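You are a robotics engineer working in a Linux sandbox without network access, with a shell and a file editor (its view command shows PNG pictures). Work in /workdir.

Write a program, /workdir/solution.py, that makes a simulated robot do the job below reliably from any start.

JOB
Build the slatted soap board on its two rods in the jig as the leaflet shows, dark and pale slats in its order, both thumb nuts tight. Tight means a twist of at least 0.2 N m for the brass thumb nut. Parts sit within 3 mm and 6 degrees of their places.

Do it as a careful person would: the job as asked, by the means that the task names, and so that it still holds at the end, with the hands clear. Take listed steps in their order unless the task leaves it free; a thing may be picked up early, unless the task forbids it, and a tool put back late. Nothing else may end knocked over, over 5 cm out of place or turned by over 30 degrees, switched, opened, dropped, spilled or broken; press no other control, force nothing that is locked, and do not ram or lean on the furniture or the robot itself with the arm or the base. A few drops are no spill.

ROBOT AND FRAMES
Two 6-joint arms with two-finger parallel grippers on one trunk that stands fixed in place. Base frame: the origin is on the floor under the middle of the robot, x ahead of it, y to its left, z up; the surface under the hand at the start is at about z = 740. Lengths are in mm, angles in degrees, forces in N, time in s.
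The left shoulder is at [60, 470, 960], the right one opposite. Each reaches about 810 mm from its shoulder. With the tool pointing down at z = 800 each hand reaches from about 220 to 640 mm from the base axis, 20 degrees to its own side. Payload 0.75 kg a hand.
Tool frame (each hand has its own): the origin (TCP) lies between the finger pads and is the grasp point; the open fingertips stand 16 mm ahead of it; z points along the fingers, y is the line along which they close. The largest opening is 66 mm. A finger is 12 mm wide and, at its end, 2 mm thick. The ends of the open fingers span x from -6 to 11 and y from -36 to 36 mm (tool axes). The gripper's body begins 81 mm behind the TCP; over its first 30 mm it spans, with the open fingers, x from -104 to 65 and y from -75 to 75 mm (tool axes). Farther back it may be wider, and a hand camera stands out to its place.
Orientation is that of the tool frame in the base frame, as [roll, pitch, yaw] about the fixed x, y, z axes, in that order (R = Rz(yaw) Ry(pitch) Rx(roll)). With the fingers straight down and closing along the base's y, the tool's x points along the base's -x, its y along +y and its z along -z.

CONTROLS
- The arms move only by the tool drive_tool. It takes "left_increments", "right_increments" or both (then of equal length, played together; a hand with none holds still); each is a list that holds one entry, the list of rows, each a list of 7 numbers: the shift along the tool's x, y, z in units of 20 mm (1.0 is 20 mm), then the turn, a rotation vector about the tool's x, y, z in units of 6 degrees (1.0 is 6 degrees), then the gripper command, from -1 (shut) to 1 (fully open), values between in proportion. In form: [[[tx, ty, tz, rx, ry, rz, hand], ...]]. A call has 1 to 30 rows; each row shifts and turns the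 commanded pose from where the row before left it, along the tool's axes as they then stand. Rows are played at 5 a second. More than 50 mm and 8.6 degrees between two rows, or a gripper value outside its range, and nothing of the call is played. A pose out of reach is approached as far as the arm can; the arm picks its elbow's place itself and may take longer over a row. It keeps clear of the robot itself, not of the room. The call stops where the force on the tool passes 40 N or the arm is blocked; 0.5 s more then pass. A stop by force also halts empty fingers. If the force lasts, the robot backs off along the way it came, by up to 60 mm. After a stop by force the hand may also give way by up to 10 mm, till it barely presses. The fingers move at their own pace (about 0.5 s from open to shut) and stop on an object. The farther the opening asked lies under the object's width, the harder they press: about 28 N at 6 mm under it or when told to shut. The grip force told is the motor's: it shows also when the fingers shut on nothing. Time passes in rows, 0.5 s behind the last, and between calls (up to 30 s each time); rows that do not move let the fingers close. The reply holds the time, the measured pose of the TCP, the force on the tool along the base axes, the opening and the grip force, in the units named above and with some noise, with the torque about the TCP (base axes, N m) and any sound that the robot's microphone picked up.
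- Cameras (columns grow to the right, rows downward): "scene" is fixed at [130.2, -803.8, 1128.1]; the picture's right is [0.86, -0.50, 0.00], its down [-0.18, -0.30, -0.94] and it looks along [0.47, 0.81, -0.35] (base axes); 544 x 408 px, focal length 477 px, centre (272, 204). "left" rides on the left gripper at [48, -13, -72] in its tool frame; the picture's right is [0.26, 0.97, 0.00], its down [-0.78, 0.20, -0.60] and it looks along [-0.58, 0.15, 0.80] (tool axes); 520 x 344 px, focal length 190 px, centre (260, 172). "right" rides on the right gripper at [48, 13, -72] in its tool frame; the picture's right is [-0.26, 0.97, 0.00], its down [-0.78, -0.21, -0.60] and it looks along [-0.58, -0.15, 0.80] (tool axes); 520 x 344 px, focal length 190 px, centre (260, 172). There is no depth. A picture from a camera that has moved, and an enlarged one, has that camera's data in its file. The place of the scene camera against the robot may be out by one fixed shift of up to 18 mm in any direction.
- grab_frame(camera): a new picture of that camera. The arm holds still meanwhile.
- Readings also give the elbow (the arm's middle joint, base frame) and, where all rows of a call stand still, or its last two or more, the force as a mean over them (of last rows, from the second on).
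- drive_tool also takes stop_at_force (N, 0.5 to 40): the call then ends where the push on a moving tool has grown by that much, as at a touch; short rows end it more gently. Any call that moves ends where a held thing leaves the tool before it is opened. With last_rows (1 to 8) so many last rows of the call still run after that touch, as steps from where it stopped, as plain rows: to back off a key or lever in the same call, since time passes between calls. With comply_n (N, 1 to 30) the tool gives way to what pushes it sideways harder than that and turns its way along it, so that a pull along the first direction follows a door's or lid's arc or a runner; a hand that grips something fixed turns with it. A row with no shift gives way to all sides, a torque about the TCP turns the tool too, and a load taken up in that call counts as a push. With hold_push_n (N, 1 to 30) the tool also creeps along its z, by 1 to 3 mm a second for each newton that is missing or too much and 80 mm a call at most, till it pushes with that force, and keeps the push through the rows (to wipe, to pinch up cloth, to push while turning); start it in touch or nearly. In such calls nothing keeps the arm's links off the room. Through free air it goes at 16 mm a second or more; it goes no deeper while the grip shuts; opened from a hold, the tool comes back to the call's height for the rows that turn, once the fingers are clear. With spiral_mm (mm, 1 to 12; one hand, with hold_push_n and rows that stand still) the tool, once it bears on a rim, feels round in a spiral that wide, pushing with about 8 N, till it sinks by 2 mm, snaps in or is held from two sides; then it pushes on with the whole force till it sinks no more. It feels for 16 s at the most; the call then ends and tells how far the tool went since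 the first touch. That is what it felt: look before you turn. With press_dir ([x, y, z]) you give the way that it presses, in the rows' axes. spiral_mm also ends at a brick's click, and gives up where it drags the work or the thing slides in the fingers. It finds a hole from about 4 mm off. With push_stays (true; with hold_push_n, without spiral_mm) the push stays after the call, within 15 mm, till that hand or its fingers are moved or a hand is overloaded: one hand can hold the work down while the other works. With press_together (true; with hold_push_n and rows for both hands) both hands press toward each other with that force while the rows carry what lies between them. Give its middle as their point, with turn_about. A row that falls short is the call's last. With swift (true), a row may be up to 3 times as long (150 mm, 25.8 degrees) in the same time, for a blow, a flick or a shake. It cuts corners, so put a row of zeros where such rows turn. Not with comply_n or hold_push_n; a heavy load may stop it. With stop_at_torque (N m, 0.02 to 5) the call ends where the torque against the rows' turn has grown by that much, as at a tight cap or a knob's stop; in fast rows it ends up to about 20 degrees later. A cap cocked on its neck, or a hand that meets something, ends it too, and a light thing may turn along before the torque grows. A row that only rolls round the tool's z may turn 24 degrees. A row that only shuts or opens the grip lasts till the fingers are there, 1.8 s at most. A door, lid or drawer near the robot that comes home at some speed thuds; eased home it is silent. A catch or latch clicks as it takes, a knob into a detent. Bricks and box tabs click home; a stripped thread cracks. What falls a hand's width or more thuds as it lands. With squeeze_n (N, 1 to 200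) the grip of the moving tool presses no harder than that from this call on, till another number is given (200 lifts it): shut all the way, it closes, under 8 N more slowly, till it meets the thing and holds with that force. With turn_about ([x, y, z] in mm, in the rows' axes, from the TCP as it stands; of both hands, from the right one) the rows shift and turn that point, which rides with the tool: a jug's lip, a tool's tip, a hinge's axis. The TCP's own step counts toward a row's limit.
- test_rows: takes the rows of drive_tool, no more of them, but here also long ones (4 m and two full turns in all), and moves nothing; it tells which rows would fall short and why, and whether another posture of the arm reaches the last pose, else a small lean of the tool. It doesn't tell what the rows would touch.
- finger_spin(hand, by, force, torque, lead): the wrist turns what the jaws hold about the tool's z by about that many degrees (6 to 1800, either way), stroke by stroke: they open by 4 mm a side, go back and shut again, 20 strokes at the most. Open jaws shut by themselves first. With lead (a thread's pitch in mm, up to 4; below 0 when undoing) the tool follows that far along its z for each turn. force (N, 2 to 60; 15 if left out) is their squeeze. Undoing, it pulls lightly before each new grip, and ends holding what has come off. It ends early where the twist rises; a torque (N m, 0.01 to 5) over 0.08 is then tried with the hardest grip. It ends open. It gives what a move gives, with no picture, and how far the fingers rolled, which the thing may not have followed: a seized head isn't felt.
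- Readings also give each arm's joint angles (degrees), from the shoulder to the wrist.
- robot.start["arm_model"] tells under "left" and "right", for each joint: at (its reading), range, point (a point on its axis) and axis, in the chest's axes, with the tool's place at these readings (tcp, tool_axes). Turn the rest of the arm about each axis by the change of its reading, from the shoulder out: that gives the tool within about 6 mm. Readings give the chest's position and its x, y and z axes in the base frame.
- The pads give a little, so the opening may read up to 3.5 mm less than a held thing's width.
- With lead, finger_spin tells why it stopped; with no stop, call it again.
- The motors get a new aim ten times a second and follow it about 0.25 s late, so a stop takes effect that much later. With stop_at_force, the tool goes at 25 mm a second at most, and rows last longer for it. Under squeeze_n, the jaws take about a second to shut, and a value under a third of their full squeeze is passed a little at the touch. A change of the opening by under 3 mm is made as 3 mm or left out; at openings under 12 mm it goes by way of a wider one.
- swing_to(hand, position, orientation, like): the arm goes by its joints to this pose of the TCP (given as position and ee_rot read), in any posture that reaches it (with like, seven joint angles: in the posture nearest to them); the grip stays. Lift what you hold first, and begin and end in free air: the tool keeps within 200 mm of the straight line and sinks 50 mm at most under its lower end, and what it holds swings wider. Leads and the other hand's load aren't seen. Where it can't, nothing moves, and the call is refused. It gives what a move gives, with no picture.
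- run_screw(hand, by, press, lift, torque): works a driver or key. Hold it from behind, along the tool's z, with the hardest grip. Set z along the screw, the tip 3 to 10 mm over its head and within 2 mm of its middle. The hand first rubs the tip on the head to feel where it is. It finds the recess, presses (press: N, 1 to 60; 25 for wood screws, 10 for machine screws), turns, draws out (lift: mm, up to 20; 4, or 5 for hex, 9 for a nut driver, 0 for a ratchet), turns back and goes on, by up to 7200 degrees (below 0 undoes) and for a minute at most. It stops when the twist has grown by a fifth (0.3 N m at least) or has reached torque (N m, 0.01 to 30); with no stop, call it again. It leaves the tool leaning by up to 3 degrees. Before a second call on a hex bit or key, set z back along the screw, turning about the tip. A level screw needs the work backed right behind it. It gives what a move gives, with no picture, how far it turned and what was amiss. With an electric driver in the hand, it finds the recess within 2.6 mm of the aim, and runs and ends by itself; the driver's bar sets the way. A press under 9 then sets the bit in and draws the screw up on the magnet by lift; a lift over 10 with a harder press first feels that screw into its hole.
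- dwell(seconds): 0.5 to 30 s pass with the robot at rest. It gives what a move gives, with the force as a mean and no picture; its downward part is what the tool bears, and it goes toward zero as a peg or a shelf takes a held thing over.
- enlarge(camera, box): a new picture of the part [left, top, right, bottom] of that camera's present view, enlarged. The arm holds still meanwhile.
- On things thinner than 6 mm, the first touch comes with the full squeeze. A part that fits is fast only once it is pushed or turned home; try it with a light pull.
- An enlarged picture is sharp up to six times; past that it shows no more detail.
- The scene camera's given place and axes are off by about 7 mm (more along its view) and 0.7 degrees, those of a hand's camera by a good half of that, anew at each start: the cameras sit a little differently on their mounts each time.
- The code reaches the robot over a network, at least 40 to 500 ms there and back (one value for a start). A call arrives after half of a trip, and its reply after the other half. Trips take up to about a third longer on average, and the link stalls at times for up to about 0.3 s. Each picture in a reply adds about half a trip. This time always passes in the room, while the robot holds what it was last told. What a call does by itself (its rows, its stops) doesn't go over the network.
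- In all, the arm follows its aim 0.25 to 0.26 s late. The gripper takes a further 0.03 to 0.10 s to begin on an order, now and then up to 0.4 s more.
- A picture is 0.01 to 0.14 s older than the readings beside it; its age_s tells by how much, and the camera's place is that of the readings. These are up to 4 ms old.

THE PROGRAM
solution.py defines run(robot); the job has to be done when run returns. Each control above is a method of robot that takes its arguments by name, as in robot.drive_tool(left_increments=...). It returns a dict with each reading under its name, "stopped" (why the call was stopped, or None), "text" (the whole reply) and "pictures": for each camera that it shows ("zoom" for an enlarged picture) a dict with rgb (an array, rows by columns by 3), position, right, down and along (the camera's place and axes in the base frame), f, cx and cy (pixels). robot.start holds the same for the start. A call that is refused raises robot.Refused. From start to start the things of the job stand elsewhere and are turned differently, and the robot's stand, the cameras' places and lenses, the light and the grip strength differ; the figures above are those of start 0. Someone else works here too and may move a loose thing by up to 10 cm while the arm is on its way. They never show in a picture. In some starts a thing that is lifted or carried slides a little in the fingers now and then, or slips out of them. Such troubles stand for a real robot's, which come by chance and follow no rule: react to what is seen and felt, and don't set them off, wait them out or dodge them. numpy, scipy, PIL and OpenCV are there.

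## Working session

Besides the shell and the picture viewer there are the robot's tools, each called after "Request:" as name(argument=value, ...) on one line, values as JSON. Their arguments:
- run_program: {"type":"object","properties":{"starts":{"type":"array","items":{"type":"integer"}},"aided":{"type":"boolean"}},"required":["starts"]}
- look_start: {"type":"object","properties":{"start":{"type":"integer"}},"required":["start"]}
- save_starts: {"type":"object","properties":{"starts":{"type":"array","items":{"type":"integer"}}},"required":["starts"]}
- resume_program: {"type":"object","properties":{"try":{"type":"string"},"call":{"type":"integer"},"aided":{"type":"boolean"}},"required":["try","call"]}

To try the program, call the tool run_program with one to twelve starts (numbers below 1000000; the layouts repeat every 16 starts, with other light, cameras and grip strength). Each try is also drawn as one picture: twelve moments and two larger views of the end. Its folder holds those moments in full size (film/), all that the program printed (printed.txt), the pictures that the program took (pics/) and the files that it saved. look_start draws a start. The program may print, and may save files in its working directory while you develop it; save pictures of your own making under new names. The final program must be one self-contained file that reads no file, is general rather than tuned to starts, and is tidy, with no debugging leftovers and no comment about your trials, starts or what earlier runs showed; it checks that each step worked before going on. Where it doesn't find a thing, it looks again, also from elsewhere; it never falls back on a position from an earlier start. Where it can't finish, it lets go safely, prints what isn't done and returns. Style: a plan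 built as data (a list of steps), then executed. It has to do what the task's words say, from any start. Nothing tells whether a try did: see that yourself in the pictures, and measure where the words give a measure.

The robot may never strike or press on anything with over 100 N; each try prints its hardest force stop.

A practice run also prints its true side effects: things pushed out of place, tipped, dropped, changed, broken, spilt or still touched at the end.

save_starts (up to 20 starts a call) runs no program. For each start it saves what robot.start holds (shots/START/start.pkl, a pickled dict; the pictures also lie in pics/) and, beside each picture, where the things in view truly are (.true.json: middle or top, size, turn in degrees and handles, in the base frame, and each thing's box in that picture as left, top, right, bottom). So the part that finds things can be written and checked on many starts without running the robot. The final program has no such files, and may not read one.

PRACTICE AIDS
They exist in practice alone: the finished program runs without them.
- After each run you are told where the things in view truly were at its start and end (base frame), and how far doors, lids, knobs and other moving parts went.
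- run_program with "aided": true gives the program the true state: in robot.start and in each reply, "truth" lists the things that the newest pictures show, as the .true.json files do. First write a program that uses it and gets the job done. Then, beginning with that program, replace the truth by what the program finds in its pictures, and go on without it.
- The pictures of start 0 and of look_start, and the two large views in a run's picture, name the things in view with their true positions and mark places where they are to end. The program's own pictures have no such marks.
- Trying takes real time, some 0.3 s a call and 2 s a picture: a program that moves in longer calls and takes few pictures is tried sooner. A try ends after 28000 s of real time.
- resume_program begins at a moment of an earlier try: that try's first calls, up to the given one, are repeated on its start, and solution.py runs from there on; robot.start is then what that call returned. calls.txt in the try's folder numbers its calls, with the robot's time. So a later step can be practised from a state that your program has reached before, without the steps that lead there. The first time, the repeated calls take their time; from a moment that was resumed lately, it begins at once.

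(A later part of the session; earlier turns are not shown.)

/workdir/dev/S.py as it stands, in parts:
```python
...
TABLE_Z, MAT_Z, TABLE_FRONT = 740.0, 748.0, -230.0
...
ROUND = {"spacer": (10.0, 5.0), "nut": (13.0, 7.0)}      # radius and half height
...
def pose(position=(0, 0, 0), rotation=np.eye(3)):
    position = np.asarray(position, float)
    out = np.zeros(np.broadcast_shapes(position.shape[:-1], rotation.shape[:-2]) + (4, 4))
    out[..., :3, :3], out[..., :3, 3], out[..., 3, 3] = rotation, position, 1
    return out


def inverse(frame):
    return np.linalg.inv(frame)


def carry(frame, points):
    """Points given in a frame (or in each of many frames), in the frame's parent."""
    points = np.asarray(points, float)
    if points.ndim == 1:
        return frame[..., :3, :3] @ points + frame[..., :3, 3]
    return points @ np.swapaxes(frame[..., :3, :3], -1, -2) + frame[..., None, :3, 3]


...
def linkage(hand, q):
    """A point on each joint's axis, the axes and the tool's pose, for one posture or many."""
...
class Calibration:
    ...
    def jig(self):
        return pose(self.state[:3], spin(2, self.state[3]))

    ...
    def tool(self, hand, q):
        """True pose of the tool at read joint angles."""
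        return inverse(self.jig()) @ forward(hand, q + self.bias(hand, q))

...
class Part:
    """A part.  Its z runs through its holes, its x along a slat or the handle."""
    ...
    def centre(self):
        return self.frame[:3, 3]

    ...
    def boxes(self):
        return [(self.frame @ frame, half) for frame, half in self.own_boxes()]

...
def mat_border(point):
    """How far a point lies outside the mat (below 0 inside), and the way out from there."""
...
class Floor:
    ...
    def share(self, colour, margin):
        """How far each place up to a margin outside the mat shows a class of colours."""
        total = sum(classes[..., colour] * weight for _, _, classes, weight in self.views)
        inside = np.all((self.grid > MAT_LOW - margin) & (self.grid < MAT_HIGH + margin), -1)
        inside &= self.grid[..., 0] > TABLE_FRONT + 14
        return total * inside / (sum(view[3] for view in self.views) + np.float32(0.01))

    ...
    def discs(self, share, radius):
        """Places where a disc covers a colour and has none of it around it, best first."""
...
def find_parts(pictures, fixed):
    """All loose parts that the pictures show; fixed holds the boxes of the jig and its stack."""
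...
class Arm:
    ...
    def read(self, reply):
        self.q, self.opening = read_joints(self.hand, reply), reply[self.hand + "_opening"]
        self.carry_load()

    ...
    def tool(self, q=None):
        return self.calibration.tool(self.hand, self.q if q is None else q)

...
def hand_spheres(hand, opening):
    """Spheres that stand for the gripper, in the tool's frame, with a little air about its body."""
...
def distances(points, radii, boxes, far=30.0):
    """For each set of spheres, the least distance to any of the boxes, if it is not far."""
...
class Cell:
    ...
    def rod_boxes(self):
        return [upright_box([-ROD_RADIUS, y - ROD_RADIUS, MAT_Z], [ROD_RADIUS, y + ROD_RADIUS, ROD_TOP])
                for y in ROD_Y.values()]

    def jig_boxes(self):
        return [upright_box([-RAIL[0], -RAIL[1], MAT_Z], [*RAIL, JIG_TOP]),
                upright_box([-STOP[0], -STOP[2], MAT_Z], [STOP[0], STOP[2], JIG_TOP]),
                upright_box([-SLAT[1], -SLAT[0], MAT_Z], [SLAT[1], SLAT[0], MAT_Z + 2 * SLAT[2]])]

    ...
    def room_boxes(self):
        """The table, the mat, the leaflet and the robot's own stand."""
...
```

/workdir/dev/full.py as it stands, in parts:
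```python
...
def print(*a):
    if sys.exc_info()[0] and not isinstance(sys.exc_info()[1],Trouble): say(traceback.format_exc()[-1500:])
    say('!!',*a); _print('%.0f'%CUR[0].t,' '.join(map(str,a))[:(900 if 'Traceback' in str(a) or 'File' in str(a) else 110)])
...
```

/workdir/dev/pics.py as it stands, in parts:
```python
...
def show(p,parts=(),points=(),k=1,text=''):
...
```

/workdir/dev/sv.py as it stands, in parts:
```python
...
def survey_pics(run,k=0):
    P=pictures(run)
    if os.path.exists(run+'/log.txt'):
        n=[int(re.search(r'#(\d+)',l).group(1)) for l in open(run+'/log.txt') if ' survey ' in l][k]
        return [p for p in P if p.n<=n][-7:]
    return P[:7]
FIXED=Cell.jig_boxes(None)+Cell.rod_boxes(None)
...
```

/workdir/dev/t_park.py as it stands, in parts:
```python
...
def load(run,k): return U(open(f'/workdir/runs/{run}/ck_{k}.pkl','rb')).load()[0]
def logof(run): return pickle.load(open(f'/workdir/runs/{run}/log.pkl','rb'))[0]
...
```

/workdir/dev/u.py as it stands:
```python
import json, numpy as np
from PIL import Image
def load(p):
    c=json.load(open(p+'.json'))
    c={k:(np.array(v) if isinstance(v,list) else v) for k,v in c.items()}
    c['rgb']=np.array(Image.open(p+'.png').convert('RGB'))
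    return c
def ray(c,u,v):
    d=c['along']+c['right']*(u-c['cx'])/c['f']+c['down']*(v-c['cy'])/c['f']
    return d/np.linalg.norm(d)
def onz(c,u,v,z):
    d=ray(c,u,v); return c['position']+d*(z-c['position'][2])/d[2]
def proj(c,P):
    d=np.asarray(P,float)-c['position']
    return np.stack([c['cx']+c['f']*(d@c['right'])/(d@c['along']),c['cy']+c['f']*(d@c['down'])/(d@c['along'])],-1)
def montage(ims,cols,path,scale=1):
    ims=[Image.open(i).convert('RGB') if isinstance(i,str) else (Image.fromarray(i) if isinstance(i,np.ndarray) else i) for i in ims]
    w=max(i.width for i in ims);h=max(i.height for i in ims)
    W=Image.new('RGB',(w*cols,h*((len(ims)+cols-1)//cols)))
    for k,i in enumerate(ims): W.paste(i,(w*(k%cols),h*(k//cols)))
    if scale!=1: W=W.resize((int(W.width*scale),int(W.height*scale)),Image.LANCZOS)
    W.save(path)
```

```bash
cd /workdir/dev; cat logrobot.py full.py t_park.py sv.py; cat ../runs/027_start2007/printed.txt ../runs/027_start2011/printed.txt ../runs/027_start2015/printed.txt
```

```text
import pickle, time, traceback
np.set_printoptions(precision=2, suppress=True, linewidth=170)
class Logged:
    def __init__(s, robot):
        s.r=robot; s.start=robot.start; s.Refused=robot.Refused; s.log=[]; s.n=0; s.t=0; s.truth=None; s.notes=[]
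    def __getattr__(s, name):
        def f(**k):
            s.n+=1
            r=getattr(s.r,name)(**k); s.t=r.get('time_s',s.t); s.truth=r.get('truth',s.truth)
            s.log.append((name,k,{a:b for a,b in r.items() if a not in('pictures',)}))
            return r
        return f
    def save(s): pickle.dump((s.log,s.notes),open('log.pkl','wb'))
BAND=[]
_lb=Arm.learn_band
def _learn(self,goal,way):
    BAND.append((self.hand,goal.copy(),way.copy(),self.q.copy(),self.aim(goal,way),self.load.kind if self.load else None)); _lb(self,goal,way)
Arm.learn_band=_learn
PICS=[]
_it=Cell.interpret
def _interp(self,hand,data):
    p=_it(self,hand,data); a=self.arms[hand]; p.n=self.robot.n
    PICS.append(dict(n=self.robot.n,hand=hand,camera=p.camera.copy(),tool=p.tool.copy(),q=p.q.copy(),opening=a.opening,counts=p.counts,state=self.calibration.state.copy(),load=(a.load.kind,a.grip.copy()) if a.load else None,gains=self.calibration.gains[hand]))
    return p
Cell.interpret=_interp
def guarded(job):
    def run(robot):
        R=Logged(robot)
        try: job(R)
        except Exception: print(traceback.format_exc()[-900:])
        R.save(); pickle.dump((BAND,PICS),open('band.pkl','wb')); print('end t',R.t,'calls',R.n)
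    return run
VERBOSE=True
CUR=[None]
def say(*a):
    if VERBOSE: print('%.0f'%CUR[0].t,*a)
import sys,types
def _register():
    m=types.ModuleType(__name__); m.__dict__.update(globals()); sys.modules[__name__]=m
def checkpoint(c,name,*more):
    _register()
    R=c.robot; c.robot=None
    pickle.dump((c,more,R.start,R.n),open(f'ck_{name}.pkl','wb')); c.robot=R; print('CK',name,'call',R.n,'t',R.t)
def restore(R,path):
    _register()
    c,more,start,n=pickle.load(open(path,'rb')); R.start=start; R.n=n; c.robot=R; return (c,*more)
def scene_box(c,point,zoom=6):
    p=Picture(c.robot.start['pictures']['scene']); x=p.project(carry(c.calibration.jig(),point)); size=np.round(p.size/zoom)
    lo=np.clip(np.round(x-size/2),0,p.size-size); return [int(v) for v in (*lo,*(lo+size))]
_init=Logged.__init__
def _init2(s,robot): _init(s,robot); CUR[0]=s
Logged.__init__=_init2
_mg=measure_grip
def measure_grip(arm,pictures):
    f=arm.load.frame.copy(); _mg(arm,pictures); d=inverse(f)@arm.load.frame
    say('  grip',arm.load.kind,'%.2f'%SHARE[0],d[:3,3].round(1),turn_of(d[:3,:3]).round(1),'holes',np.round([h-tip_under(h) for h in arm.load.holes()],1).tolist())
SHARE=[0]
_fp=fit_part
def fit_part(*a,**k):
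    f,s=_fp(*a,**k); SHARE[0]=s; return f,s
_st=Arm.settle
def _settle(self,goal,point,tol,*a,**k):
    n=CUR[0].n; _st(self,goal,point,tol,*a,**k); say('  settle',CUR[0].n-n,(carry(self.tool(),point)-carry(goal,point)).round(1))
Arm.settle=_settle
_pin=Calibration.pin
def _pin2(self,picture,seen,true): say('  pin',picture.hand,(seen-true)[:2].round(1)); _pin(self,picture,seen,true)
Calibration.pin=_pin2
_take=take
def take(cell,move):
    c0=move.part.centre.copy(); t=np.degrees(np.arctan2(move.style[0,2],-move.style[2,2]))
    say('take',move.part.kind,move.arm.hand,c0.round(),'tilt %.0f cost %.1f'%(t,move.cost)); _take(cell,move); say('  held %.1f'%move.arm.opening,(move.part.centre-c0).round(1))

_run=run
_co=carry_out
import os
FIRST=[0]
def carry_out(cell,step):
    k=[s is step for s in PLAN].index(True)
    if k>=FIRST[0]: checkpoint(cell,str(k))
    say('STEP',k,step.text); return _co(cell,step)
_cp=checkpoint
def checkpoint(c,name,*more):
    _register(); R=c.robot; c.robot=None
    pickle.dump((c,more,None,R.n),open(f'ck_{name}.pkl','wb')); c.robot=R; LOG.append(f'CK {name} call {R.n}')
    if not os.path.exists('start.pkl'): pickle.dump(R.start,open('start.pkl','wb'))
LOG=[]
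def say(*a): LOG.append(' '.join(['%.0f #%d'%(CUR[0].t,CUR[0].n),*map(str,a)]))
_print=print
def print(*a):
    if sys.exc_info()[0] and not isinstance(sys.exc_info()[1],Trouble): say(traceback.format_exc()[-1500:])
    say('!!',*a); _print('%.0f'%CUR[0].t,' '.join(map(str,a))[:(900 if 'Traceback' in str(a) or 'File' in str(a) else 110)])
_sv=Cell.survey
def _survey(self):
    _sv(self); n=[sum(p.kind==k for p in self.loose) for k in('slat','handle','nut','spacer')]
    say('survey',n,[(p.kind[:2]+p.shade[:1],*p.centre.round().astype(int).tolist()) for p in self.loose])
Cell.survey=_survey
_sp=settle_part
def settle_part(part,pictures,doubt):
    s=_sp(part,pictures,doubt)
    if any(p.f>300 for p in pictures): say('  close fit',part.kind,'%.2f'%s,part.centre.round(1),'lean %.0f'%angle_between(part.frame[:3,2],Z))
    return s
_ra=rests_at
LAST=[None]
_fp2=fit_part
FITS=[]
def fit_part(part,pictures,cover,tries=3):
    LAST[0]=_fp2(part,pictures,cover,tries)
    if any(p.f>300 for p in pictures): FITS.append(dict(n=CUR[0].n,kind=part.kind,frame=part.frame.copy(),cover=cover,tries=tries,pics=[(p.n,p.camera.copy(),p.blockers) for p in pictures],by=sys._getframe(1).f_code.co_name,result=LAST[0]))
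    return LAST[0]
_ld=lead_down
def lead_down(cell,move,seat):
    try: _ld(cell,move,seat)
    except Trouble as t: say('  lead_down',t); raise
    finally: say('  led',(move.part.centre-seat[:3,3]).round(1),'planned %.0f'%(move.course[-1][2,3]-seat[2,3]),'open',move.arm.opening,[(carry(a.tool(),PINCH)-seat[:3,3]).round(1) for a in cell.arms.values()])
_ph=press_home
def press_home(*a): say('  press_home'); _ph(*a)
_nf=nudge_free
def nudge_free(*a): say('  nudge_free'); _nf(*a)
_sw=Arm.swing
def _swing(self,q):
    if abs(q-self.q).max()>1: say('  swing',self.hand,self.q.round(),q.round())
    _sw(self,q)
Arm.swing=_swing
def rests_at(cell,part,hands):
    ok=_ra(cell,part,hands); f,s=LAST[0]; say('  rests',part.kind,ok,'%.2f'%s,(carry(f,part.own_holes())-part.holes()).round(1).tolist()); return ok
_tw=twist
def twist(move,path,opening,stepwise=False):
    f=_tw(move,path,opening,stepwise); arm=move.arm; r=arm.cell.reply
    say('  twist',opening,[int(100*v) for v in f.values()],r['stopped'] or '','open',arm.opening,'off',(arm.tool()-arm.tool(path[-1]))[:3,3].round(1)); return f
_sh=shift
def shift(cell,move): say('  shift to',move.course[-1][:3,3].round()); _sh(cell,move)
_ps=plan_strokes
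def plan_strokes(*a):
    m=_ps(*a); say('  strokes',m.arm.hand,'%.0f'%angle_between(m.course[0,:3,0],m.course[-1,:3,0]),'tilt %.0f'%np.degrees(np.arcsin(m.style[0,2]))); return m
def job(R):
    _run(R)
def run(robot):
    R=Logged(robot)
    try: job(R)
    except Exception: print(traceback.format_exc()[-900:])
    for n,(name,k,r) in enumerate(R.log):
        for line in r.get('text','').split('\n'):
            if any(w in line for w in('thud','crack','sound','click')) : print('call',n+1,line[:150])
    R.save(); pickle.dump((BAND,PICS),open('band.pkl','wb')); pickle.dump(FITS,open('fits.pkl','wb')); open('log.txt','w').write('\n'.join(LOG)+'\n')
import sys,importlib.util,pickle,numpy as np
sp=importlib.util.spec_from_file_location('sol','/workdir/solution.py'); m=importlib.util.module_from_spec(sp); sys.modules['sol']=m; sp.loader.exec_module(m)
class U(pickle.Unpickler):
    def find_class(s,mod,name):
        return getattr(m,name) if hasattr(m,name) and not mod.startswith(('numpy','scipy','builtins')) else super().find_class(mod,name)
def load(run,k): return U(open(f'/workdir/runs/{run}/ck_{k}.pkl','rb')).load()[0]
def logof(run): return pickle.load(open(f'/workdir/runs/{run}/log.pkl','rb'))[0]
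if __name__=='__main__':
    c=load('022_start1010',6); log=logof('022_start1010')
    for a in c.arms.values(): a.read(log[191][2]); print(a.hand,a.q.round(),a.tool()[:3,3].round())
    arm=c.arms['right']
    print([len(p) for p in arm.climbs(arm.q)])
    def go(path,*a,**k): print(np.round(path[::4])); print(np.round(arm.tool(path)[::4,:3,3])); arm.q=path[-1]
    arm.go=go; arm.swing=lambda q:print('swing')
    c.park('right')
    c=load('022_start1012',15); log=logof('022_start1012'); arm=c.arms['right']
    for n in (384,386):
        arm.read(log[n-1][2]); print(m.linkage('right',arm.q)[0][2:4].round(), c.clearance(arm,arm.q[None],29,c.room_boxes()[3:]))
"""replay the first survey of runs"""
from pics import *
import S,sys,re,time
from cs import true_parts
import ov,tcal
def survey_pics(run,k=0):
    P=pictures(run)
    if os.path.exists(run+'/log.txt'):
        n=[int(re.search(r'#(\d+)',l).group(1)) for l in open(run+'/log.txt') if ' survey ' in l][k]
        return [p for p in P if p.n<=n][-7:]
    return P[:7]
FIXED=Cell.jig_boxes(None)+Cell.rod_boxes(None)
def check(run,verbose=False,k=0,stack=()):
    s=int(run.split('start')[1]); P=survey_pics(run,k); log=[]
    sp=S.settle_part
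    def spy(part,pics,d):
        c=part.centre.copy(); r=sp(part,pics,d); log.append('%s %s %.2f'%(part.kind[:2],c[:2].round().astype(int).tolist(),r)); return r
    S.settle_part=spy; t=time.time(); parts=find_parts(P,FIXED+[b for p in stack for b in p.boxes()]); S.settle_part=sp
    off=np.r_[np.add([528,-100],tcal.SHIFT[s%16]),0]; T=[(t['name'],t['centre']-off) for t in ov.truth(s)]
    odd=[(p.kind+p.shade,p.centre.round().tolist()) for p in parts if p.kind!='nut' and not any(np.linalg.norm((c-p.centre)[:2])<4 and p.shade in nm for nm,c in T)]
    miss=[(nm,c.round().tolist()) for nm,c in T if not any(np.linalg.norm((c-p.centre)[:2])<4 for p in parts)]
    print(run[8:],k,[sum(p.kind==k for p in parts) for k in('slat','handle','nut','spacer')],'%.1fs'%(time.time()-t),'odd',odd,'miss',miss if not k else '')
    print('    ',[l for l in log if verbose or float(l.split()[-1])<.7])
    return P,parts
if __name__=='__main__':
    for run in sys.argv[1:] or sorted(glob.glob('../runs/007_*')+glob.glob('../runs/009_*')+glob.glob('../runs/016_start[058]')): check(run)
498 put a spacer on the left rod at 855 mm: the spacer lies otherwise
597 put a spacer on the right rod at 883 mm: the spacer is not where it was
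678 put a spacer on the left rod at 883 mm: no spacer is to be had
700 put a spacer on the left rod at 883 mm: no spacer is to be had
725 put a spacer on the left rod at 883 mm: no spacer is to be had
750 put a spacer on the left rod at 883 mm: no spacer is to be had
782 put a spacer on the left rod at 883 mm: the spacer is not where it was
804 put a spacer on the left rod at 883 mm: no spacer is to be had
840 put a spacer on the left rod at 883 mm: the spacer is not where it was
872 put a spacer on the left rod at 883 mm: no spacer is to be had
878 Not done: put a spacer on the left rod at 883 mm; put a dark slat on both rods at 897 mm; put a handle on both
264 put a spacer on the left rod at 799 mm: the spacer is not between the fingers
453 put a dark slat on both rods at 841 mm: the slat is not where it was
682 put a spacer on the left rod at 883 mm: the spacer is not where it was
726 put a spacer on the left rod at 883 mm: the spacer is not between the fingers
759 put a spacer on the left rod at 883 mm: the spacer is not where it was
1189 A thumb nut has taken a twist of about 0.34 N m.
1460 A thumb nut has taken a twist of about 0.44 N m.
1508 A thumb nut has taken a twist of about 0.35 N m.
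1511 The soap board is built and both thumb nuts are tight.
490 put a spacer on the right rod at 883 mm: the spacer lies otherwise
500 put a spacer on the right rod at 883 mm: the spacer lies otherwise
508 put a spacer on the right rod at 883 mm: the spacer lies otherwise
577 put a spacer on the left rod at 883 mm: the spacer did not stay where it was laid
968 A thumb nut has taken a twist of about 0.35 N m.
1294 A thumb nut has taken a twist of about 0.31 N m.
1349 A thumb nut has taken a twist of about 0.38 N m.
1352 The soap board is built and both thumb nuts are tight.
```

```bash
cd /workdir/dev; sed -n 55,68p ../runs/027_start2013/log.txt | cut -c1-400; grep -n "FINGER\b" ../src/20_vision.py | head; sed -n '/^FINGER/,/^class/p' ../src/20_vision.py | head -50; cat > t_blk.py <<'E'
from t_park import *
np.set_printoptions(precision=1,suppress=True,linewidth=170)
run='027_start2013'; c=load(run,5); log=logof(run)
arm=c.arms['right']
for n in (134,137,139):
    arm.read(log[n-1][2]); T=arm.tool(); print(n,T[:3,3],T[:3,2].round(2),T[:3,1].round(2))
    sp=m.hand_spheres('right',arm.opening); pts=m.carry(T,sp[:,:3])
    things=[(p.kind,p.centre.round(),p.boxes()) for p in c.loose+c.stack]+[('rod',0,c.rod_boxes()),('jig',0,c.jig_boxes()),('room',0,c.room_boxes())]
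    for k,ce,b in things:
        d=m.distances(pts[:,None,:].reshape(len(pts),1,3),np.zeros(1),b,far=80.)-sp[:,3]
        i=d.argmin()
        if d[i]<30: print('   ',k,ce,'%.1f'%d[i],'sphere',sp[i],'at',pts[i])
    J=m.carry(m.inverse(c.calibration.jig()),m.linkage('right',arm.q)[0]); print('  elbow,wrist',J[2],J[3], 'base wrist',m.linkage('right',arm.q)[0][3])
E
python3 t_blk.py; ls ../runs/027_start2013/pics | sed -n 1,400p | grep -E "^1(3[4-9]|4[0-2])"
```

```text
204 #116   settle 2 [-0.9  0.1  1.2]
206 #119   grip slat 0.90 [0.3 0.7 1. ] [ 0.1 -0.4  0.4] holes [[-1.3, 0.3, -9.9], [-0.5, 0.3, -10.3]]
213 #122   led [-0.8 -1.9 45.9] planned 45 open 23.0 [array([ -1.2, 105.7,  37.3]), array([  -1.1, -115.6,   55.2])]
216 #128   rests slat True 0.98 [[1.2, 1.2, 0.9], [-0.3, 1.2, 0.5]]
CK 5 call 128
216 #128 STEP 5 put a spacer on the right rod at 799 mm
216 #128 take spacer right [-68.  22. 753.] tilt 46 cost 0.6
224 #129   swing left [-38.  11.  91. -96.  10. -93.] [-38.  10.  93. -96. -10. -94.]
231 #132   swing right [ 42.  24.  84.  78.  10. 101.] [ 44.  24.  83.  82. -10.  99.]
236 #136   close fit spacer 0.82 [-67.9  22.  753.2] lean 0
242 #139   settle 3 [11.   0.6 13.5]
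244 #140 !! put a spacer on the right rod at 799 mm: the spacer is not between the fingers
270 #157 survey [4, 1, 2, 9] [('sld', -77, 424, 757), ('sld', -30, 239, 757), ('slp', 34, 278, 758), ('sld', -30, 185, 757), ('ha', -120, 0, 748), ('nu', -167, -268, 754), ('nu', -179, -19, 754), ('sp', -68, 22, 753), ('sp', 126, -203, 753), ('sp', 24, -274, 753), ('sp', -16, -311, 753), ('sp', -85, -125, 753), ('sp', 120, -367, 750), ('sp', 135, -132, 750), ('sp', 136, -29, 750), ('sp', -211, -36
270 #157 take spacer right [ -85. -125.  753.] tilt 38 cost 0.3
134 [-78.4  26.  792.3] [ 0.7 -0.2 -0.7] [-0.3 -1.  -0. ]
    handle [-120.   -0.  749.] 15.0 sphere [-14.1  34.5 -20.    1.5] at [-110.7   -1.1  796.1]
    spacer [-68.  22. 753.] 22.8 sphere [-1.1 17.  16.   0. ] at [-72.5   6.8 780.4]
  elbow,wrist [-314.5 -168.7 1096.3] [-219.5   63.1  931.4] base wrist [257.1  16.6 930.5]
137 [-67.4  25.6 776.2] [ 0.7 -0.2 -0.7] [-0.2 -1.  -0. ]
    handle [-120.   -0.  749.] 1.1 sphere [-21.1  37.1 -32.    1.5] at [-113.1   -1.3  782.2]
    spacer [-68.  22. 753.] 8.2 sphere [-1.1 16.9 16.   0. ] at [-60.8   6.6 764.5]
    jig 0 20.1 sphere [  8.4 -19.7  16.    0. ] at [-45.6  40.5 771.6]
    room 0 16.5 sphere [-1.1 19.7 16.   0. ] at [-61.4   3.8 764.5]
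  elbow,wrist [-308.8 -164.7 1083.6] [-212.6   61.3  911.3] base wrist [264.   14.7 910.5]
139 [-67.8  25.9 775.7] [ 0.7 -0.2 -0.7] [-0.2 -1.   0. ]
    handle [-120.   -0.  749.] 1.1 sphere [-21.1  37.1 -32.    1.5] at [-113.2   -1.3  782.1]
    spacer [-68.  22. 753.] 7.7 sphere [-1.1 16.9 16.   0. ] at [-61.    6.8 764.1]
    jig 0 20.3 sphere [  8.4 -19.7  16.    0. ] at [-46.2  40.9 770.9]
    room 0 15.9 sphere [ -1.1 -19.7  16.    0. ] at [-52.5  42.4 763.9]
  elbow,wrist [-308.9 -164.6 1083.4] [-212.8   61.5  911.1] base wrist [263.8  14.9 910.2]
135_zoom.json
135_zoom.png
137_zoom.json
137_zoom.png
140_zoom.json
140_zoom.png
141_zoom.json
141_zoom.png
```

```bash
cd /workdir/dev; grep -n "survey\|!!\|take " ../runs/027_start2007/log.txt | cut -c1-420 | tail -42; cat v.py; cat pics.py
```

```text
5:38 #21 survey [5, 1, 2, 10] [('slp', -30, 347, 757), ('sld', -28, 414, 757), ('slp', -30, 293, 757), ('sld', -30, 239, 757), ('sld', -30, 185, 758), ('ha', -89, 3, 748), ('nu', 138, -303, 751), ('nu', 43, 54, 754), ('sp', -3, -247, 753), ('sp', 136, -354, 750), ('sp', -94, -223, 753), ('sp', -96, -147, 753), ('sp', 89, -285, 754), ('sp', 90, -3, 754), ('sp', 117, -77, 754), ('sp', 137, -154, 750), ('sp', -202, -88,
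8:38 #21 take nut right [ 43.  54. 754.] tilt 34 cost 7.0
17:90 #41 take spacer right [ 90.  -3. 754.] tilt 38 cost 0.2
26:112 #56 take spacer right [ -96. -147.  753.] tilt 38 cost 0.3
39:153 #79 take spacer right [  -3. -247.  753.] tilt 38 cost 0.3
52:189 #101 take slat left [-30. 293. 757.] tilt 40 cost 0.4
69:242 #137 take spacer right [ -94. -223.  753.] tilt 38 cost 0.3
80:264 #153 take spacer left [-137.   55.  754.] tilt 38 cost 0.2
91:291 #171 take slat left [-30. 185. 758.] tilt 36 cost 0.3
108:341 #207 take spacer right [ 137. -154.  750.] tilt 54 cost 1.9
119:377 #225 take spacer right [  89. -285.  754.] tilt 38 cost 0.2
131:409 #246 take slat left [-30. 239. 757.] tilt 36 cost 0.3
147:458 #279 take spacer right [  46. -305.  754.] tilt 38 cost 0.2
158:481 #296 take spacer right [-202.  -88.  750.] tilt 38 cost 0.3
162:498 #304 !! put a spacer on the left rod at 855 mm: the spacer lies otherwise
163:498 #304 take spacer right [-203.  -87.  749.] tilt 42 cost 0.4
174:527 #323 take slat left [-30. 347. 757.] tilt 40 cost 0.4
193:585 #365 take spacer right [ 136. -354.  750.] tilt 46 cost 1.3
196:597 #370 !! put a spacer on the right rod at 883 mm: the spacer is not where it was
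198:623 #386 survey [1, 1, 2, 1] [('sld', -29, 414, 758), ('ha', -90, 4, 748), ('nu', 135, -303, 753), ('nu', -133, 102, 755), ('sp', 117, -76, 754)]
199:623 #386 take spacer right [117. -76. 754.] tilt -22 cost 3.2
207:651 #401 take spacer right [-136.   56.  753.] tilt 38 cost 0.2
218:678 #419 !! put a spacer on the left rod at 883 mm: no spacer is to be had
219:700 #434 survey [1, 1, 2, 0] [('sld', -28, 414, 757), ('ha', -89, 4, 748), ('nu', 139, -303, 750), ('nu', -133, 102, 755)]
220:700 #434 !! put a spacer on the left rod at 883 mm: no spacer is to be had
221:725 #449 survey [1, 1, 2, 0] [('sld', -29, 414, 758), ('ha', -90, 4, 748), ('nu', 138, -303, 751), ('nu', -133, 102, 755)]
222:725 #449 !! put a spacer on the left rod at 883 mm: no spacer is to be had
223:750 #464 survey [1, 1, 2, 0] [('sld', -29, 414, 758), ('ha', -90, 4, 748), ('nu', 136, -302, 753), ('nu', -133, 102, 755)]
224:750 #464 !! put a spacer on the left rod at 883 mm: no spacer is to be had
225:774 #479 survey [1, 1, 2, 1] [('sld', -28, 414, 757), ('ha', -89, 4, 748), ('nu', 139, -303, 750), ('nu', -133, 102, 755), ('sp', -214, -373, 745)]
226:774 #479 take spacer right [-214. -373.  745.] tilt 38 cost 0.2
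228:782 #482 !! put a spacer on the left rod at 883 mm: the spacer is not where it was
229:804 #496 survey [1, 1, 2, 0] [('sld', -29, 414, 757), ('ha', -90, 4, 748), ('nu', 138, -303, 750), ('nu', -133, 102, 755)]
230:804 #496 !! put a spacer on the left rod at 883 mm: no spacer is to be had
231:828 #511 survey [1, 1, 2, 1] [('sld', -29, 414, 758), ('ha', -90, 4, 748), ('nu', 136, -302, 753), ('nu', -133, 102, 755), ('sp', -196, -317, 750)]
232:828 #511 take spacer right [-196. -317.  750.] tilt 38 cost 3.7
235:840 #516 !! put a spacer on the left rod at 883 mm: the spacer is not where it was
238:872 #535 survey [1, 1, 2, 0] [('sld', -28, 414, 758), ('ha', -89, 4, 748), ('nu', 139, -303, 750), ('nu', -133, 102, 755)]
239:872 #535 !! put a spacer on the left rod at 883 mm: no spacer is to be had
240:878 #536 !! Not done: put a spacer on the left rod at 883 mm; put a dark slat on both rods at 897 mm; put a handle on both rods at 906 mm; put a thumb nut on the right rod; turn the thumb nut on the right rod tight; put a thumb nut on the left rod; turn the thumb nut on the left rod tight; make sure that the first thumb nut has stayed tight
"""v.py run n1 n2 ... : montage of the pictures taken by these calls"""
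from pics import *
import sys
P={p.n:p for p in pictures('../runs/'+sys.argv[1])}
ns=[int(a) for a in sys.argv[2:]]
u.montage([show(P[n]) for n in ns if n in P],3 if len(ns)>4 else 2,'m.png')
from S import *
import u,pickle,glob,os
np.set_printoptions(precision=2,suppress=True,linewidth=170)
def pictures(run):
    BAND,PICS=pickle.load(open(f'{run}/band.pkl','rb')); out=[]
    fs=[f[:-4] for f in sorted(glob.glob(f'{run}/pics/*.png'),key=lambda f:int(os.path.basename(f).split('_')[0])) if 'scene' not in f and not os.path.basename(f).startswith('000_')]
    PICS=[d for d in PICS if d['n']>0]
    for d,f in zip(PICS[::-1],fs[::-1]):
        n=d['n']; f=[f]
        p=Picture(u.load(f[0]),d['hand'],d['gains']); p.camera=d['camera']; p.tool=d['tool']; p.d=d; p.n=n
        for side in (-1,1):
            for k in range(3): p.hidden|=p.outline(carry(p.tool,finger_corners(d['opening'],side,[k,k+1])),2+5*k)
        out.append(p)
    return out[::-1]
def show(p,parts=(),points=(),k=1,text=''):
    im=cv2.resize(np.clip(p.rgb,0,255).astype(np.uint8),None,fx=k,fy=k,interpolation=cv2.INTER_CUBIC)
    for part in parts:
        e=p.visible(edges_in(part.frame,part.own_edges(carry(inverse(part.frame),p.camera[:3,3]),p.f)))
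        e=e[p.local(e[:,:3])[:,2]>15]
        if not len(e): continue
        off=edge_offsets(p,e,np.full(len(e),2*np.sqrt(max(p.f/200,1))))
        for x,o in zip(p.project(e[:,:3]),off): cv2.circle(im,tuple(int(v) for v in (x*k-.5)*16),16,(0,255,0) if abs(o)<1.2*np.sqrt(max(p.f/200,1)) else (255,0,0),-1,cv2.LINE_AA,4)
    for x in points:
        if x is not None: cv2.circle(im,tuple(int(v) for v in (p.project(x)*k-.5)*16),32,(255,0,255),-1,cv2.LINE_AA,4)
    cv2.putText(im,f'{p.n} {text}',(4,16),0,.5,(255,255,0),1)
    return im
```

```bash
cd /workdir; sed -n 1,130p src/20_vision.py
```

```text
# ---------------------------------------------------------------------------------------------
# Pictures and edges

(ANY, TEAL, NOT_TEAL, WOOD, NOT_WOOD, LIGHT, BLACK, NOT_BLACK, BARE, DULL, GREY, WARM,
 DARKER, BRIGHTER) = range(14)
MAT_COLOUR = np.array([123.0, 156.0, 156.0])


def chroma(rgb):
    """Red and blue against green, on a log scale, and the brightness."""
    rgb = rgb + 6.0
    return np.log(rgb[..., 0] / rgb[..., 1]), np.log(rgb[..., 2] / rgb[..., 1]), rgb.mean(-1)


def colour_classes(rgb):
    """For each colour, whether it belongs to each of the classes above (last axis)."""
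    red, blue, level = chroma(rgb)
    teal = (red < -0.125) & (level > 30)
    wood = (red - blue > 0.29) & (red > -0.06)
    warm = ~teal & (red - blue > np.where(level > 190, 0.05, 0.16))
    plain = ~teal & ~wood
    black = plain & (level < 100)
    return np.stack([level > 0, teal, ~teal, wood, ~wood, plain & (level > 95), black, ~black,
                     plain & (level > 55), plain & (level < 135), plain,
                     warm, level > 0, level > 0], -1)


def white_balance(data):
    """Gains that give the mat its usual colour in a camera's pictures."""
    rgb = cv2.blur(np.asarray(data["rgb"], np.float32), (5, 5))
    red, blue, level = chroma(rgb)
    teal = (red < -0.11) & (np.abs(blue) < 0.12) & (level > 70)
    return MAT_COLOUR / np.percentile(rgb[teal], 60, axis=0) if teal.sum() > 500 else np.ones(3)


class Picture:
    """One picture; `camera` is the best known pose of its camera in the jig's frame."""

    def __init__(self, data, hand=None, gains=1.0):
        self.hand = hand
        self.rgb = cv2.GaussianBlur(np.asarray(data["rgb"] * gains, np.float32), (0, 0), 0.6)
        self.f, self.centre = float(data["f"]), np.array([data["cx"], data["cy"]], float)
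        u, _, v = np.linalg.svd(np.column_stack([data["right"], data["down"], data["along"]]))
        self.told = pose(data["position"], u @ v)
        self.camera = self.told
        self.hidden = np.zeros(self.rgb.shape[:2], np.uint8)
        self.size = np.array(self.rgb.shape[1::-1])
        self.blockers = []          # boxes that hide what lies behind them

    def local(self, points):
        return (np.asarray(points, float) - self.camera[:3, 3]) @ self.camera[:3, :3]

    def project(self, points):
        local = self.local(points)
        return self.centre + self.f * local[..., :2] / np.maximum(local[..., 2:], 1.0)

    def on_level(self, pixels, height):
        """Where the rays of the pixels meet a level plane."""
        flat = (np.asarray(pixels, float) - self.centre) / self.f
        rays = np.concatenate([flat, np.ones_like(flat[..., :1])], -1) @ self.camera[:3, :3].T
        reach = (height - self.camera[2, 3]) / np.minimum(rays[..., 2:], -1e-3)
        return self.camera[:3, 3] + rays * reach

    def sample(self, pixels, image=None):
        grid = np.clip(pixels - 0.5, -5, 5000).astype(np.float32)
        image = self.rgb if image is None else image
        return cv2.remap(image, grid[..., 0], grid[..., 1], cv2.INTER_LINEAR,
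                         borderMode=cv2.BORDER_REPLICATE)

    def shows(self, pixels, border=3):
        """Whether pixels lie in the picture and not behind the hand or its load."""
        inside = np.all((pixels > border) & (pixels < self.size - border), -1)
        index = np.clip(pixels, 0, self.size - 1).astype(int)
        return inside & (self.hidden[index[..., 1], index[..., 0]] == 0)

    def visible(self, edges):
        """Those of the edge samples that the picture should show."""
        edges = edges[self.shows(self.project(edges[:, :3]))]
        if not self.blockers:
            return edges
        frames, halves = map(np.array, zip(*self.blockers))
        eyes = carry(inverse(frames), self.camera[None, :3, 3])
        rays = carry(inverse(frames), edges[:, :3]) - eyes + 1e-9
        near, far = np.sort([(side * halves[:, None] - eyes) / rays for side in (-1, 1)], axis=0)
        return edges[~np.any(np.maximum(near.max(-1), 0) < np.minimum(far.min(-1), 0.99), axis=0)]

    def outline(self, points, margin=0):
        """Mask of the convex outline of the points."""
        mask = np.zeros_like(self.hidden)
        points = points[self.local(points)[:, 2] > 3]
        if len(points) > 2:
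            hull = cv2.convexHull(np.clip(self.project(points) - 0.5, -2e4, 2e4)
                                  .round().astype(np.int32))
            cv2.fillConvexPoly(mask, hull, 1)
            if margin:
                cv2.polylines(mask, [hull], True, 1, 2 * int(margin) + 1)
        return mask


def edge_line(a, b, outward, inner, outer, step=5.0):
    """Samples of a straight edge.  A row holds point, tangent, outward way and two classes."""
    a, b = np.asarray(a, float), np.asarray(b, float)
    count = max(2, int(np.linalg.norm(b - a) / step))
    rows = np.empty((count, 11))
    rows[:, :3] = a + (b - a) * ((np.arange(count) + 0.5) / count)[:, None]
    rows[:, 3:6], rows[:, 6:9], rows[:, 9:] = unit(b - a), outward, (inner, outer)
    return rows


def edge_ring(centre, radius, inner, outer, count=40):
    """Samples of a circle about the z axis."""
    angle = np.arange(count) * 2 * np.pi / count
    radial = np.column_stack([np.cos(angle), np.sin(angle), 0 * angle])
    return np.column_stack([centre + radius * radial, np.cross(Z, radial), radial,
                            np.tile((inner, outer), (count, 1))])


def edges_in(frame, edges):
    out = edges.copy()
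    out[:, :3] = carry(frame, edges[:, :3])
    out[:, 3:6], out[:, 6:9] = edges[:, 3:6] @ frame[:3, :3].T, edges[:, 6:9] @ frame[:3, :3].T
    return out


def box_outline(low, high, eye, inner, outer, sides=range(4), inset=2.0, step=5.0, near=True):
    """The level edges of an upright box that bound it as seen from the eye."""
    rows = []
    for side in sides:
```

```bash
cd /workdir/dev; cat > t_sv7.py <<'E'
from sv import *
run='../runs/'+sys.argv[1]
ims=[]
for k in map(int,sys.argv[2:]):
    P=survey_pics(run,k)
    for p in P[3:]: ims.append(show(p,points=[np.array([213,-322,735.])]))
u.montage(ims,4,'m.png')
E
python3 t_sv7.py 027_start2007 1 2 3
```

```text
(no output)
```

View /workdir/dev/m.png

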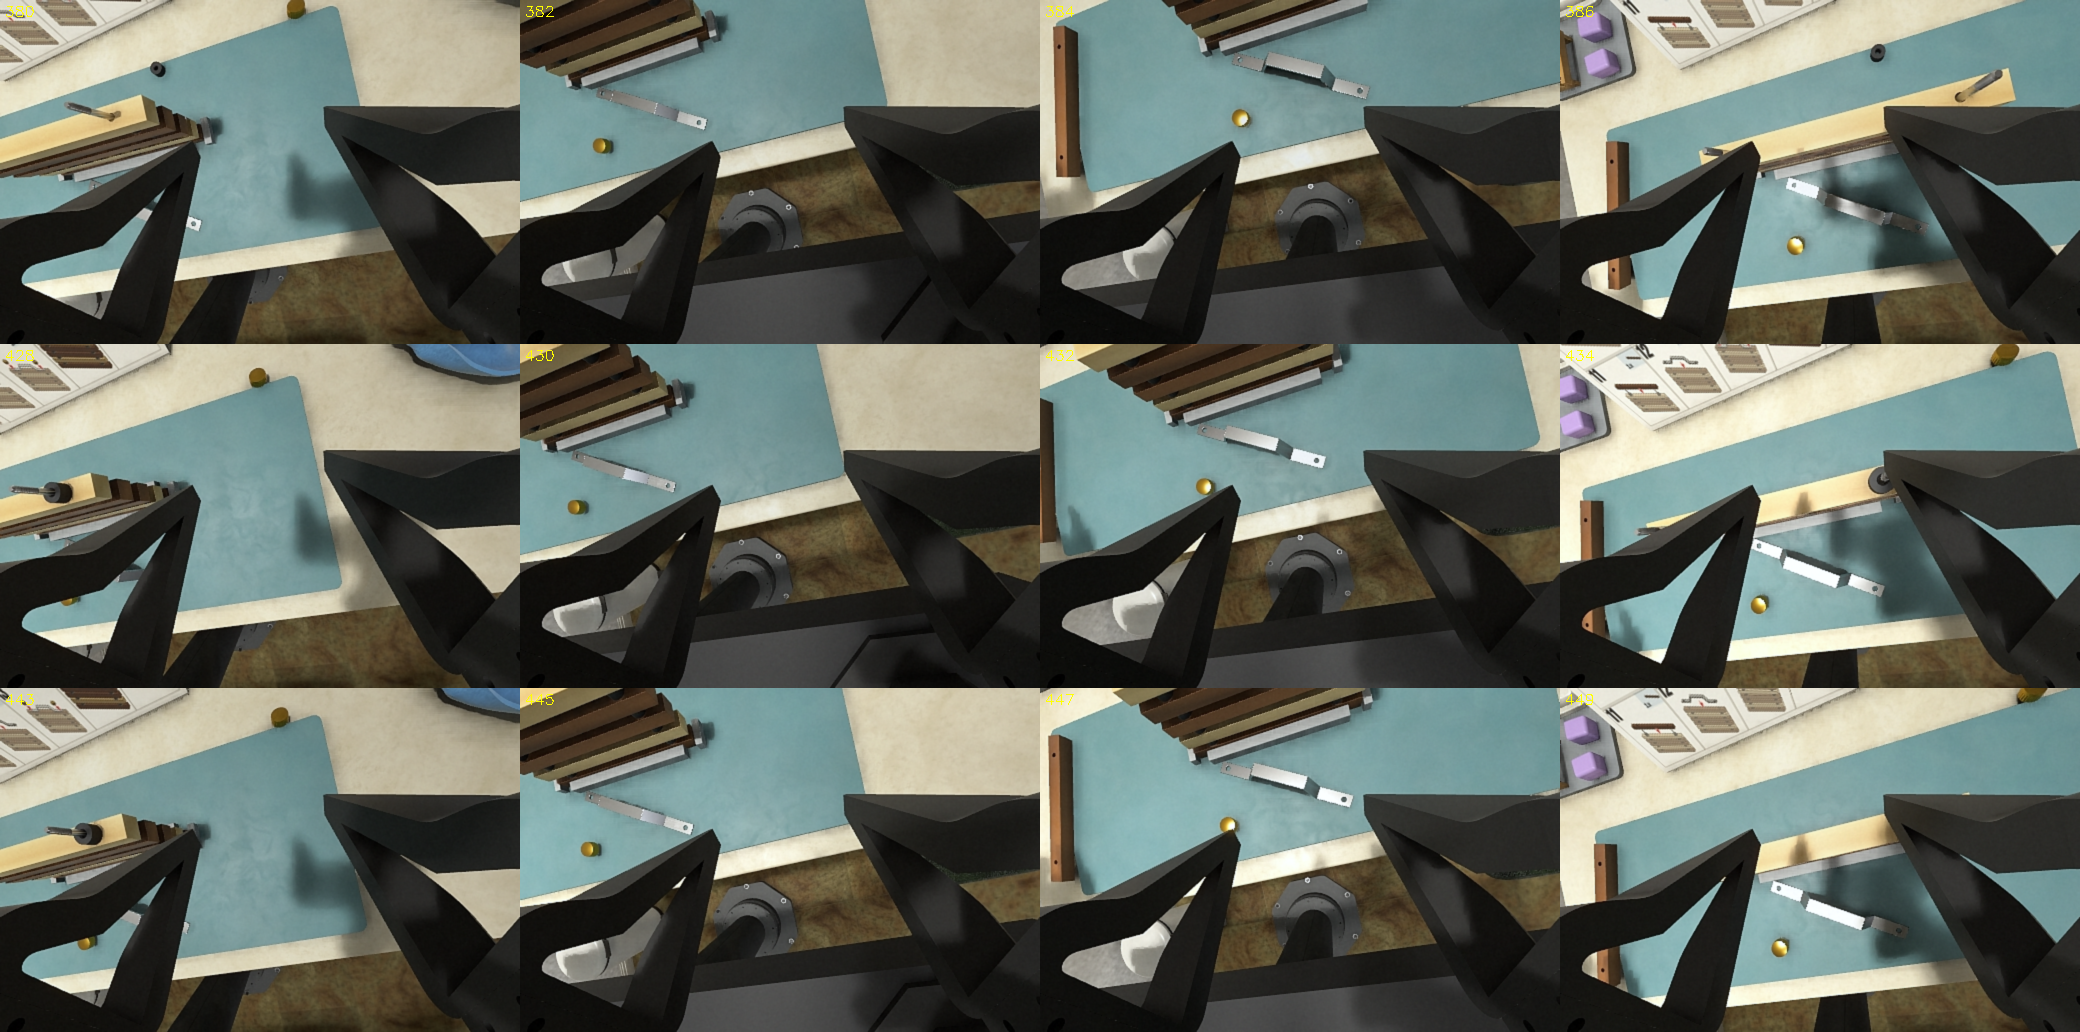

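```bash
cd /workdir/dev; cp -r ../src /tmp/src_027b; cat > t_wide.py <<'E'
from sv import *
import t_park
def stacks(run):
    out=[];ck=0
    for l in open(run+'/log.txt'):
        if l.startswith('CK'): ck=int(l.split()[1])
        if ' survey ' in l: out.append(ck)
    return out
def wide_c(floor,kind):
    if kind in ROUND:
        radius, half = ROUND[kind]
        for place in floor.discs(floor.share(WOOD if kind == "nut" else DULL, 120), radius):
            yield pose([*place, MAT_Z + half])
        return
    yield from _c(floor,kind)
_c=S.candidates
if os.environ.get('W'): S.candidates=wide_c
for r in sys.argv[1:]:
    run='../runs/'+r
    for k,ck in enumerate(stacks(run)):
        st=[Part(p.kind,p.frame) for p in t_park.load(r,ck).stack]
        P=survey_pics(run,k); log=[]
        for p in P: p.blockers=FIXED+[b for q in st if q.kind=='slat' for b in q.boxes()]
        sp=S.settle_part
        def spy(part,pics,d):
            r=sp(part,pics,d)
            if r>.4 and (r<.8 or mat_border(part.centre)[0]>-5): log.append('%s %s %.2f'%(part.kind[:2],part.centre[:2].round().astype(int).tolist(),r))
            log.append(None); return r
        S.settle_part=spy; t=time.time(); parts=find_parts(P,FIXED+[b for p in st for b in p.boxes()]); S.settle_part=sp
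        print(r[9:],k,[sum(p.kind==k for p in parts+st) for k in('slat','handle','nut','spacer')],log.count(None),'%.1fs'%(time.time()-t),[l for l in log if l])
E
export OMP_NUM_THREADS=1; (W=1 python3 t_wide.py 027_start2007 027_start2015 > /tmp/a.txt 2>&1 &  W=1 python3 t_wide.py 027_start2013 027_start2011 > /tmp/b.txt 2>&1; wait); cat /tmp/a.txt /tmp/b.txt
```

```text
2007 0 [5, 1, 3, 13] 38 5.3s ['nu [138, -303] 0.94', 'nu [242, -72] 0.52', 'sp [136, -354] 0.96', 'sp [137, -154] 0.96', 'sp [-202, -88] 0.95', 'sp [-124, 540] 0.46', 'sp [216, 380] 0.81', 'sp [228, 346] 0.54', 'sp [241, 361] 0.57']
2007 1 [5, 1, 3, 11] 16 2.8s ['nu [135, -303] 0.96', 'nu [239, 223] 0.58', 'sp [-196, -326] 0.44', 'sp [241, 361] 0.74', 'sp [216, 377] 0.87']
2007 2 [5, 1, 2, 10] 18 3.2s ['nu [139, -303] 0.94', 'nu [228, 217] 0.47', 'nu [237, 117] 0.46', 'sp [-214, -372] 0.46', 'sp [222, 345] 0.52']
2007 3 [5, 1, 3, 11] 20 3.6s ['nu [138, -303] 0.91', 'nu [237, 226] 0.64', 'sp [-58, 538] 0.41', 'sp [239, 359] 0.55', 'sp [-170, 423] 0.42', 'sp [216, 376] 0.91']
2007 4 [5, 1, 3, 11] 14 2.7s ['nu [136, -302] 0.93', 'nu [236, 215] 0.68', 'sp [244, 362] 0.63', 'sp [96, 544] 0.40', 'sp [217, 380] 0.87']
2007 5 [5, 1, 3, 11] 22 4.2s ['nu [139, -303] 0.92', 'nu [229, 217] 0.47', 'nu [217, 183] 0.40', 'nu [237, 118] 0.50', 'nu [236, 133] 0.45', 'sp [-214, -373] 0.50', 'sp [215, 349] 0.61']
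2007 6 [5, 1, 3, 11] 19 3.6s ['nu [138, -303] 0.91', 'nu [236, 220] 0.64', 'sp [-65, 537] 0.46', 'sp [242, 363] 0.59', 'sp [-82, 537] 0.43', 'sp [-170, 425] 0.42', 'sp [103, 543] 0.41', 'sp [215, 377] 0.85', 'sp [211, 328] 0.41']
2007 7 [5, 1, 2, 13] 16 3.5s ['nu [136, -302] 0.96', 'nu [230, 214] 0.47', 'sp [-196, -317] 0.48', 'sp [242, 362] 0.70', 'sp [221, 388] 0.61', 'sp [219, 348] 0.63']
2007 8 [5, 1, 3, 9] 21 4.6s ['nu [139, -303] 0.94', 'nu [243, -73] 0.50', 'nu [229, 219] 0.43', 'nu [217, 184] 0.42', 'sp [-105, 538] 0.41', 'sp [-137, 538] 0.41', 'sp [-146, 537] 0.41', 'sp [-121, 536] 0.41']
2015 0 [5, 1, 2, 12] 37 6.2s ['nu [-173, -179] 0.68', 'sp [112, -382] 0.98', 'sp [101, -315] 0.79', 'sp [-185, -290] 0.93', 'sp [142, -94] 0.96', 'sp [241, 364] 0.57', 'sp [-123, 539] 0.44', 'sp [216, 372] 0.69', 'sp [-41, 257] 0.46']
2015 1 [5, 1, 2, 12] 14 2.9s ['nu [-173, -179] 0.60', 'sp [-199, -314] 0.42', 'sp [239, 364] 0.70', 'sp [220, 393] 0.55']
2013 0 [5, 1, 2, 12] 38 6.1s ['sl [-77, 424] 0.79', 'nu [-167, -267] 0.61', 'nu [-179, -19] 0.70', 'sp [126, -203] 0.90', 'sp [119, -367] 0.98', 'sp [136, -29] 0.91', 'sp [135, -132] 0.95', 'sp [243, 362] 0.55', 'sp [217, 374] 0.76', 'sp [224, 391] 0.48']
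2013 1 [5, 1, 2, 11] 29 4.3s ['sl [-77, 424] 0.96', 'nu [-167, -267] 0.68', 'nu [-179, -19] 0.77', 'sp [126, -203] 0.88', 'sp [120, -367] 0.96', 'sp [135, -133] 0.89', 'sp [136, -29] 0.92', 'sp [-197, -313] 0.44', 'sp [244, 363] 0.51', 'sp [-195, -73] 0.42', 'sp [213, 382] 0.50']
2013 2 [5, 1, 2, 11] 34 5.4s ['sl [-77, 424] 0.86', 'nu [-167, -268] 0.54', 'nu [-179, -19] 0.71', 'sp [126, -203] 0.87', 'sp [120, -367] 0.90', 'sp [135, -132] 0.88', 'sp [136, -29] 0.89', 'sp [-211, -368] 0.50', 'sp [223, 345] 0.44']
2013 3 [5, 1, 2, 12] 27 5.4s ['sl [-77, 424] 0.79', 'nu [-167, -267] 0.51', 'nu [-179, -19] 0.65', 'sp [136, -29] 0.87', 'sp [136, -133] 0.89', 'sp [245, 365] 0.49', 'sp [-198, -327] 0.41', 'sp [217, 377] 0.69']
2013 4 [5, 1, 2, 12] 19 3.7s ['sl [-77, 425] 0.97', 'nu [-167, -267] 0.71', 'nu [-179, -20] 0.72', 'sp [136, -29] 0.89', 'sp [244, 361] 0.67', 'sp [215, 373] 0.52']
2013 5 [5, 1, 2, 11] 24 5.2s ['sl [-77, 425] 0.88', 'nu [-167, -270] 0.49', 'nu [-179, -19] 0.70', 'sp [97, 542] 0.40', 'sp [220, 349] 0.50', 'sp [215, 358] 0.52']
2013 6 [5, 1, 2, 12] 22 5.1s ['sl [-77, 425] 0.82', 'sl [215, 2] 0.42', 'nu [-167, -267] 0.58', 'nu [-179, -19] 0.66', 'sp [242, 363] 0.57', 'sp [-87, 538] 0.41', 'sp [217, 373] 0.63']
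2013 7 [5, 1, 2, 13] 18 4.2s ['sl [-77, 425] 0.98', 'nu [-167, -267] 0.72', 'nu [-179, -19] 0.75', 'sp [-198, -315] 0.61', 'sp [243, 362] 0.53', 'sp [217, 380] 0.59']
2013 8 [5, 1, 1, 10] 18 4.4s ['sl [-77, 425] 0.88', 'nu [-167, -267] 0.45', 'nu [-179, -19] 0.73', 'nu [215, 142] 0.45']
2013 9 [5, 1, 2, 12] 29 6.6s ['sl [-77, 425] 0.82', 'sl [219, 3] 0.41', 'nu [-167, -267] 0.58', 'nu [-179, -19] 0.70', 'sp [-122, 540] 0.44', 'sp [243, 363] 0.52', 'sp [219, 372] 0.60', 'sp [216, 380] 0.65']
2013 10 [5, 1, 2, 13] 19 4.3s ['sl [-77, 425] 0.98', 'nu [-167, -267] 0.73', 'nu [-179, -19] 0.73', 'sp [-200, -312] 0.57', 'sp [243, 362] 0.56', 'sp [217, 377] 0.52']
2013 11 [5, 1, 2, 11] 25 4.9s ['sl [-77, 425] 0.89', 'nu [-167, -270] 0.51', 'nu [-179, -19] 0.72', 'nu [223, -112] 0.46', 'nu [214, 56] 0.44', 'sp [215, 360] 0.63']
2011 0 [5, 1, 2, 12] 38 5.2s ['sl [-61, 427] 0.82', 'nu [36, -313] 0.80', 'nu [-114, -234] 0.59', 'nu [195, 191] 0.43', 'nu [212, 110] 0.40', 'sp [-187, -220] 0.98', 'sp [43, -357] 1.00', 'sp [-202, -27] 0.80', 'sp [-174, 540] 0.44', 'sp [237, 341] 0.50', 'sp [215, 379] 0.76', 'sp [-215, 441] 0.43', 'sp [-185, 424] 0.42']
2011 1 [5, 1, 2, 12] 25 4.3s ['sl [-61, 428] 0.98', 'nu [-114, -234] 0.73', 'sp [-187, -220] 0.93', 'sp [43, -358] 1.00', 'sp [112, -324] 0.78', 'sp [-213, -316] 0.48', 'sp [-202, -28] 0.80', 'sp [243, 361] 0.63', 'sp [216, 375] 0.68']
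2011 2 [5, 1, 2, 12] 24 4.1s ['sl [-61, 428] 0.91', 'nu [36, -312] 0.76', 'nu [-114, -234] 0.63', 'nu [199, 197] 0.40', 'sp [42, -357] 0.86', 'sp [-213, -375] 0.52', 'sp [93, 536] 0.46', 'sp [-186, 536] 0.42', 'sp [-202, 399] 0.42', 'sp [217, 347] 0.67']
2011 3 [5, 1, 2, 12] 22 4.4s ['sl [-61, 428] 0.80', 'nu [-114, -235] 0.66', 'nu [229, 27] 0.41', 'nu [199, 196] 0.43', 'nu [213, 109] 0.40', 'sp [-82, 537] 0.41', 'sp [-175, 537] 0.44', 'sp [239, 364] 0.71', 'sp [-125, 537] 0.44', 'sp [-198, -330] 0.42', 'sp [217, 370] 0.69']
2011 4 [5, 1, 2, 13] 19 3.7s ['sl [-61, 428] 0.98', 'nu [-114, -234] 0.73', 'nu [211, 106] 0.41', 'sp [-213, -317] 0.56', 'sp [241, 358] 0.55', 'sp [99, 537] 0.42', 'sp [220, 382] 0.76']
2011 5 [5, 1, 2, 12] 22 4.2s ['sl [-61, 428] 0.92', 'nu [-114, -234] 0.62', 'nu [210, 108] 0.41', 'sp [-211, -369] 0.48', 'sp [-202, 400] 0.42', 'sp [216, 348] 0.68']
```

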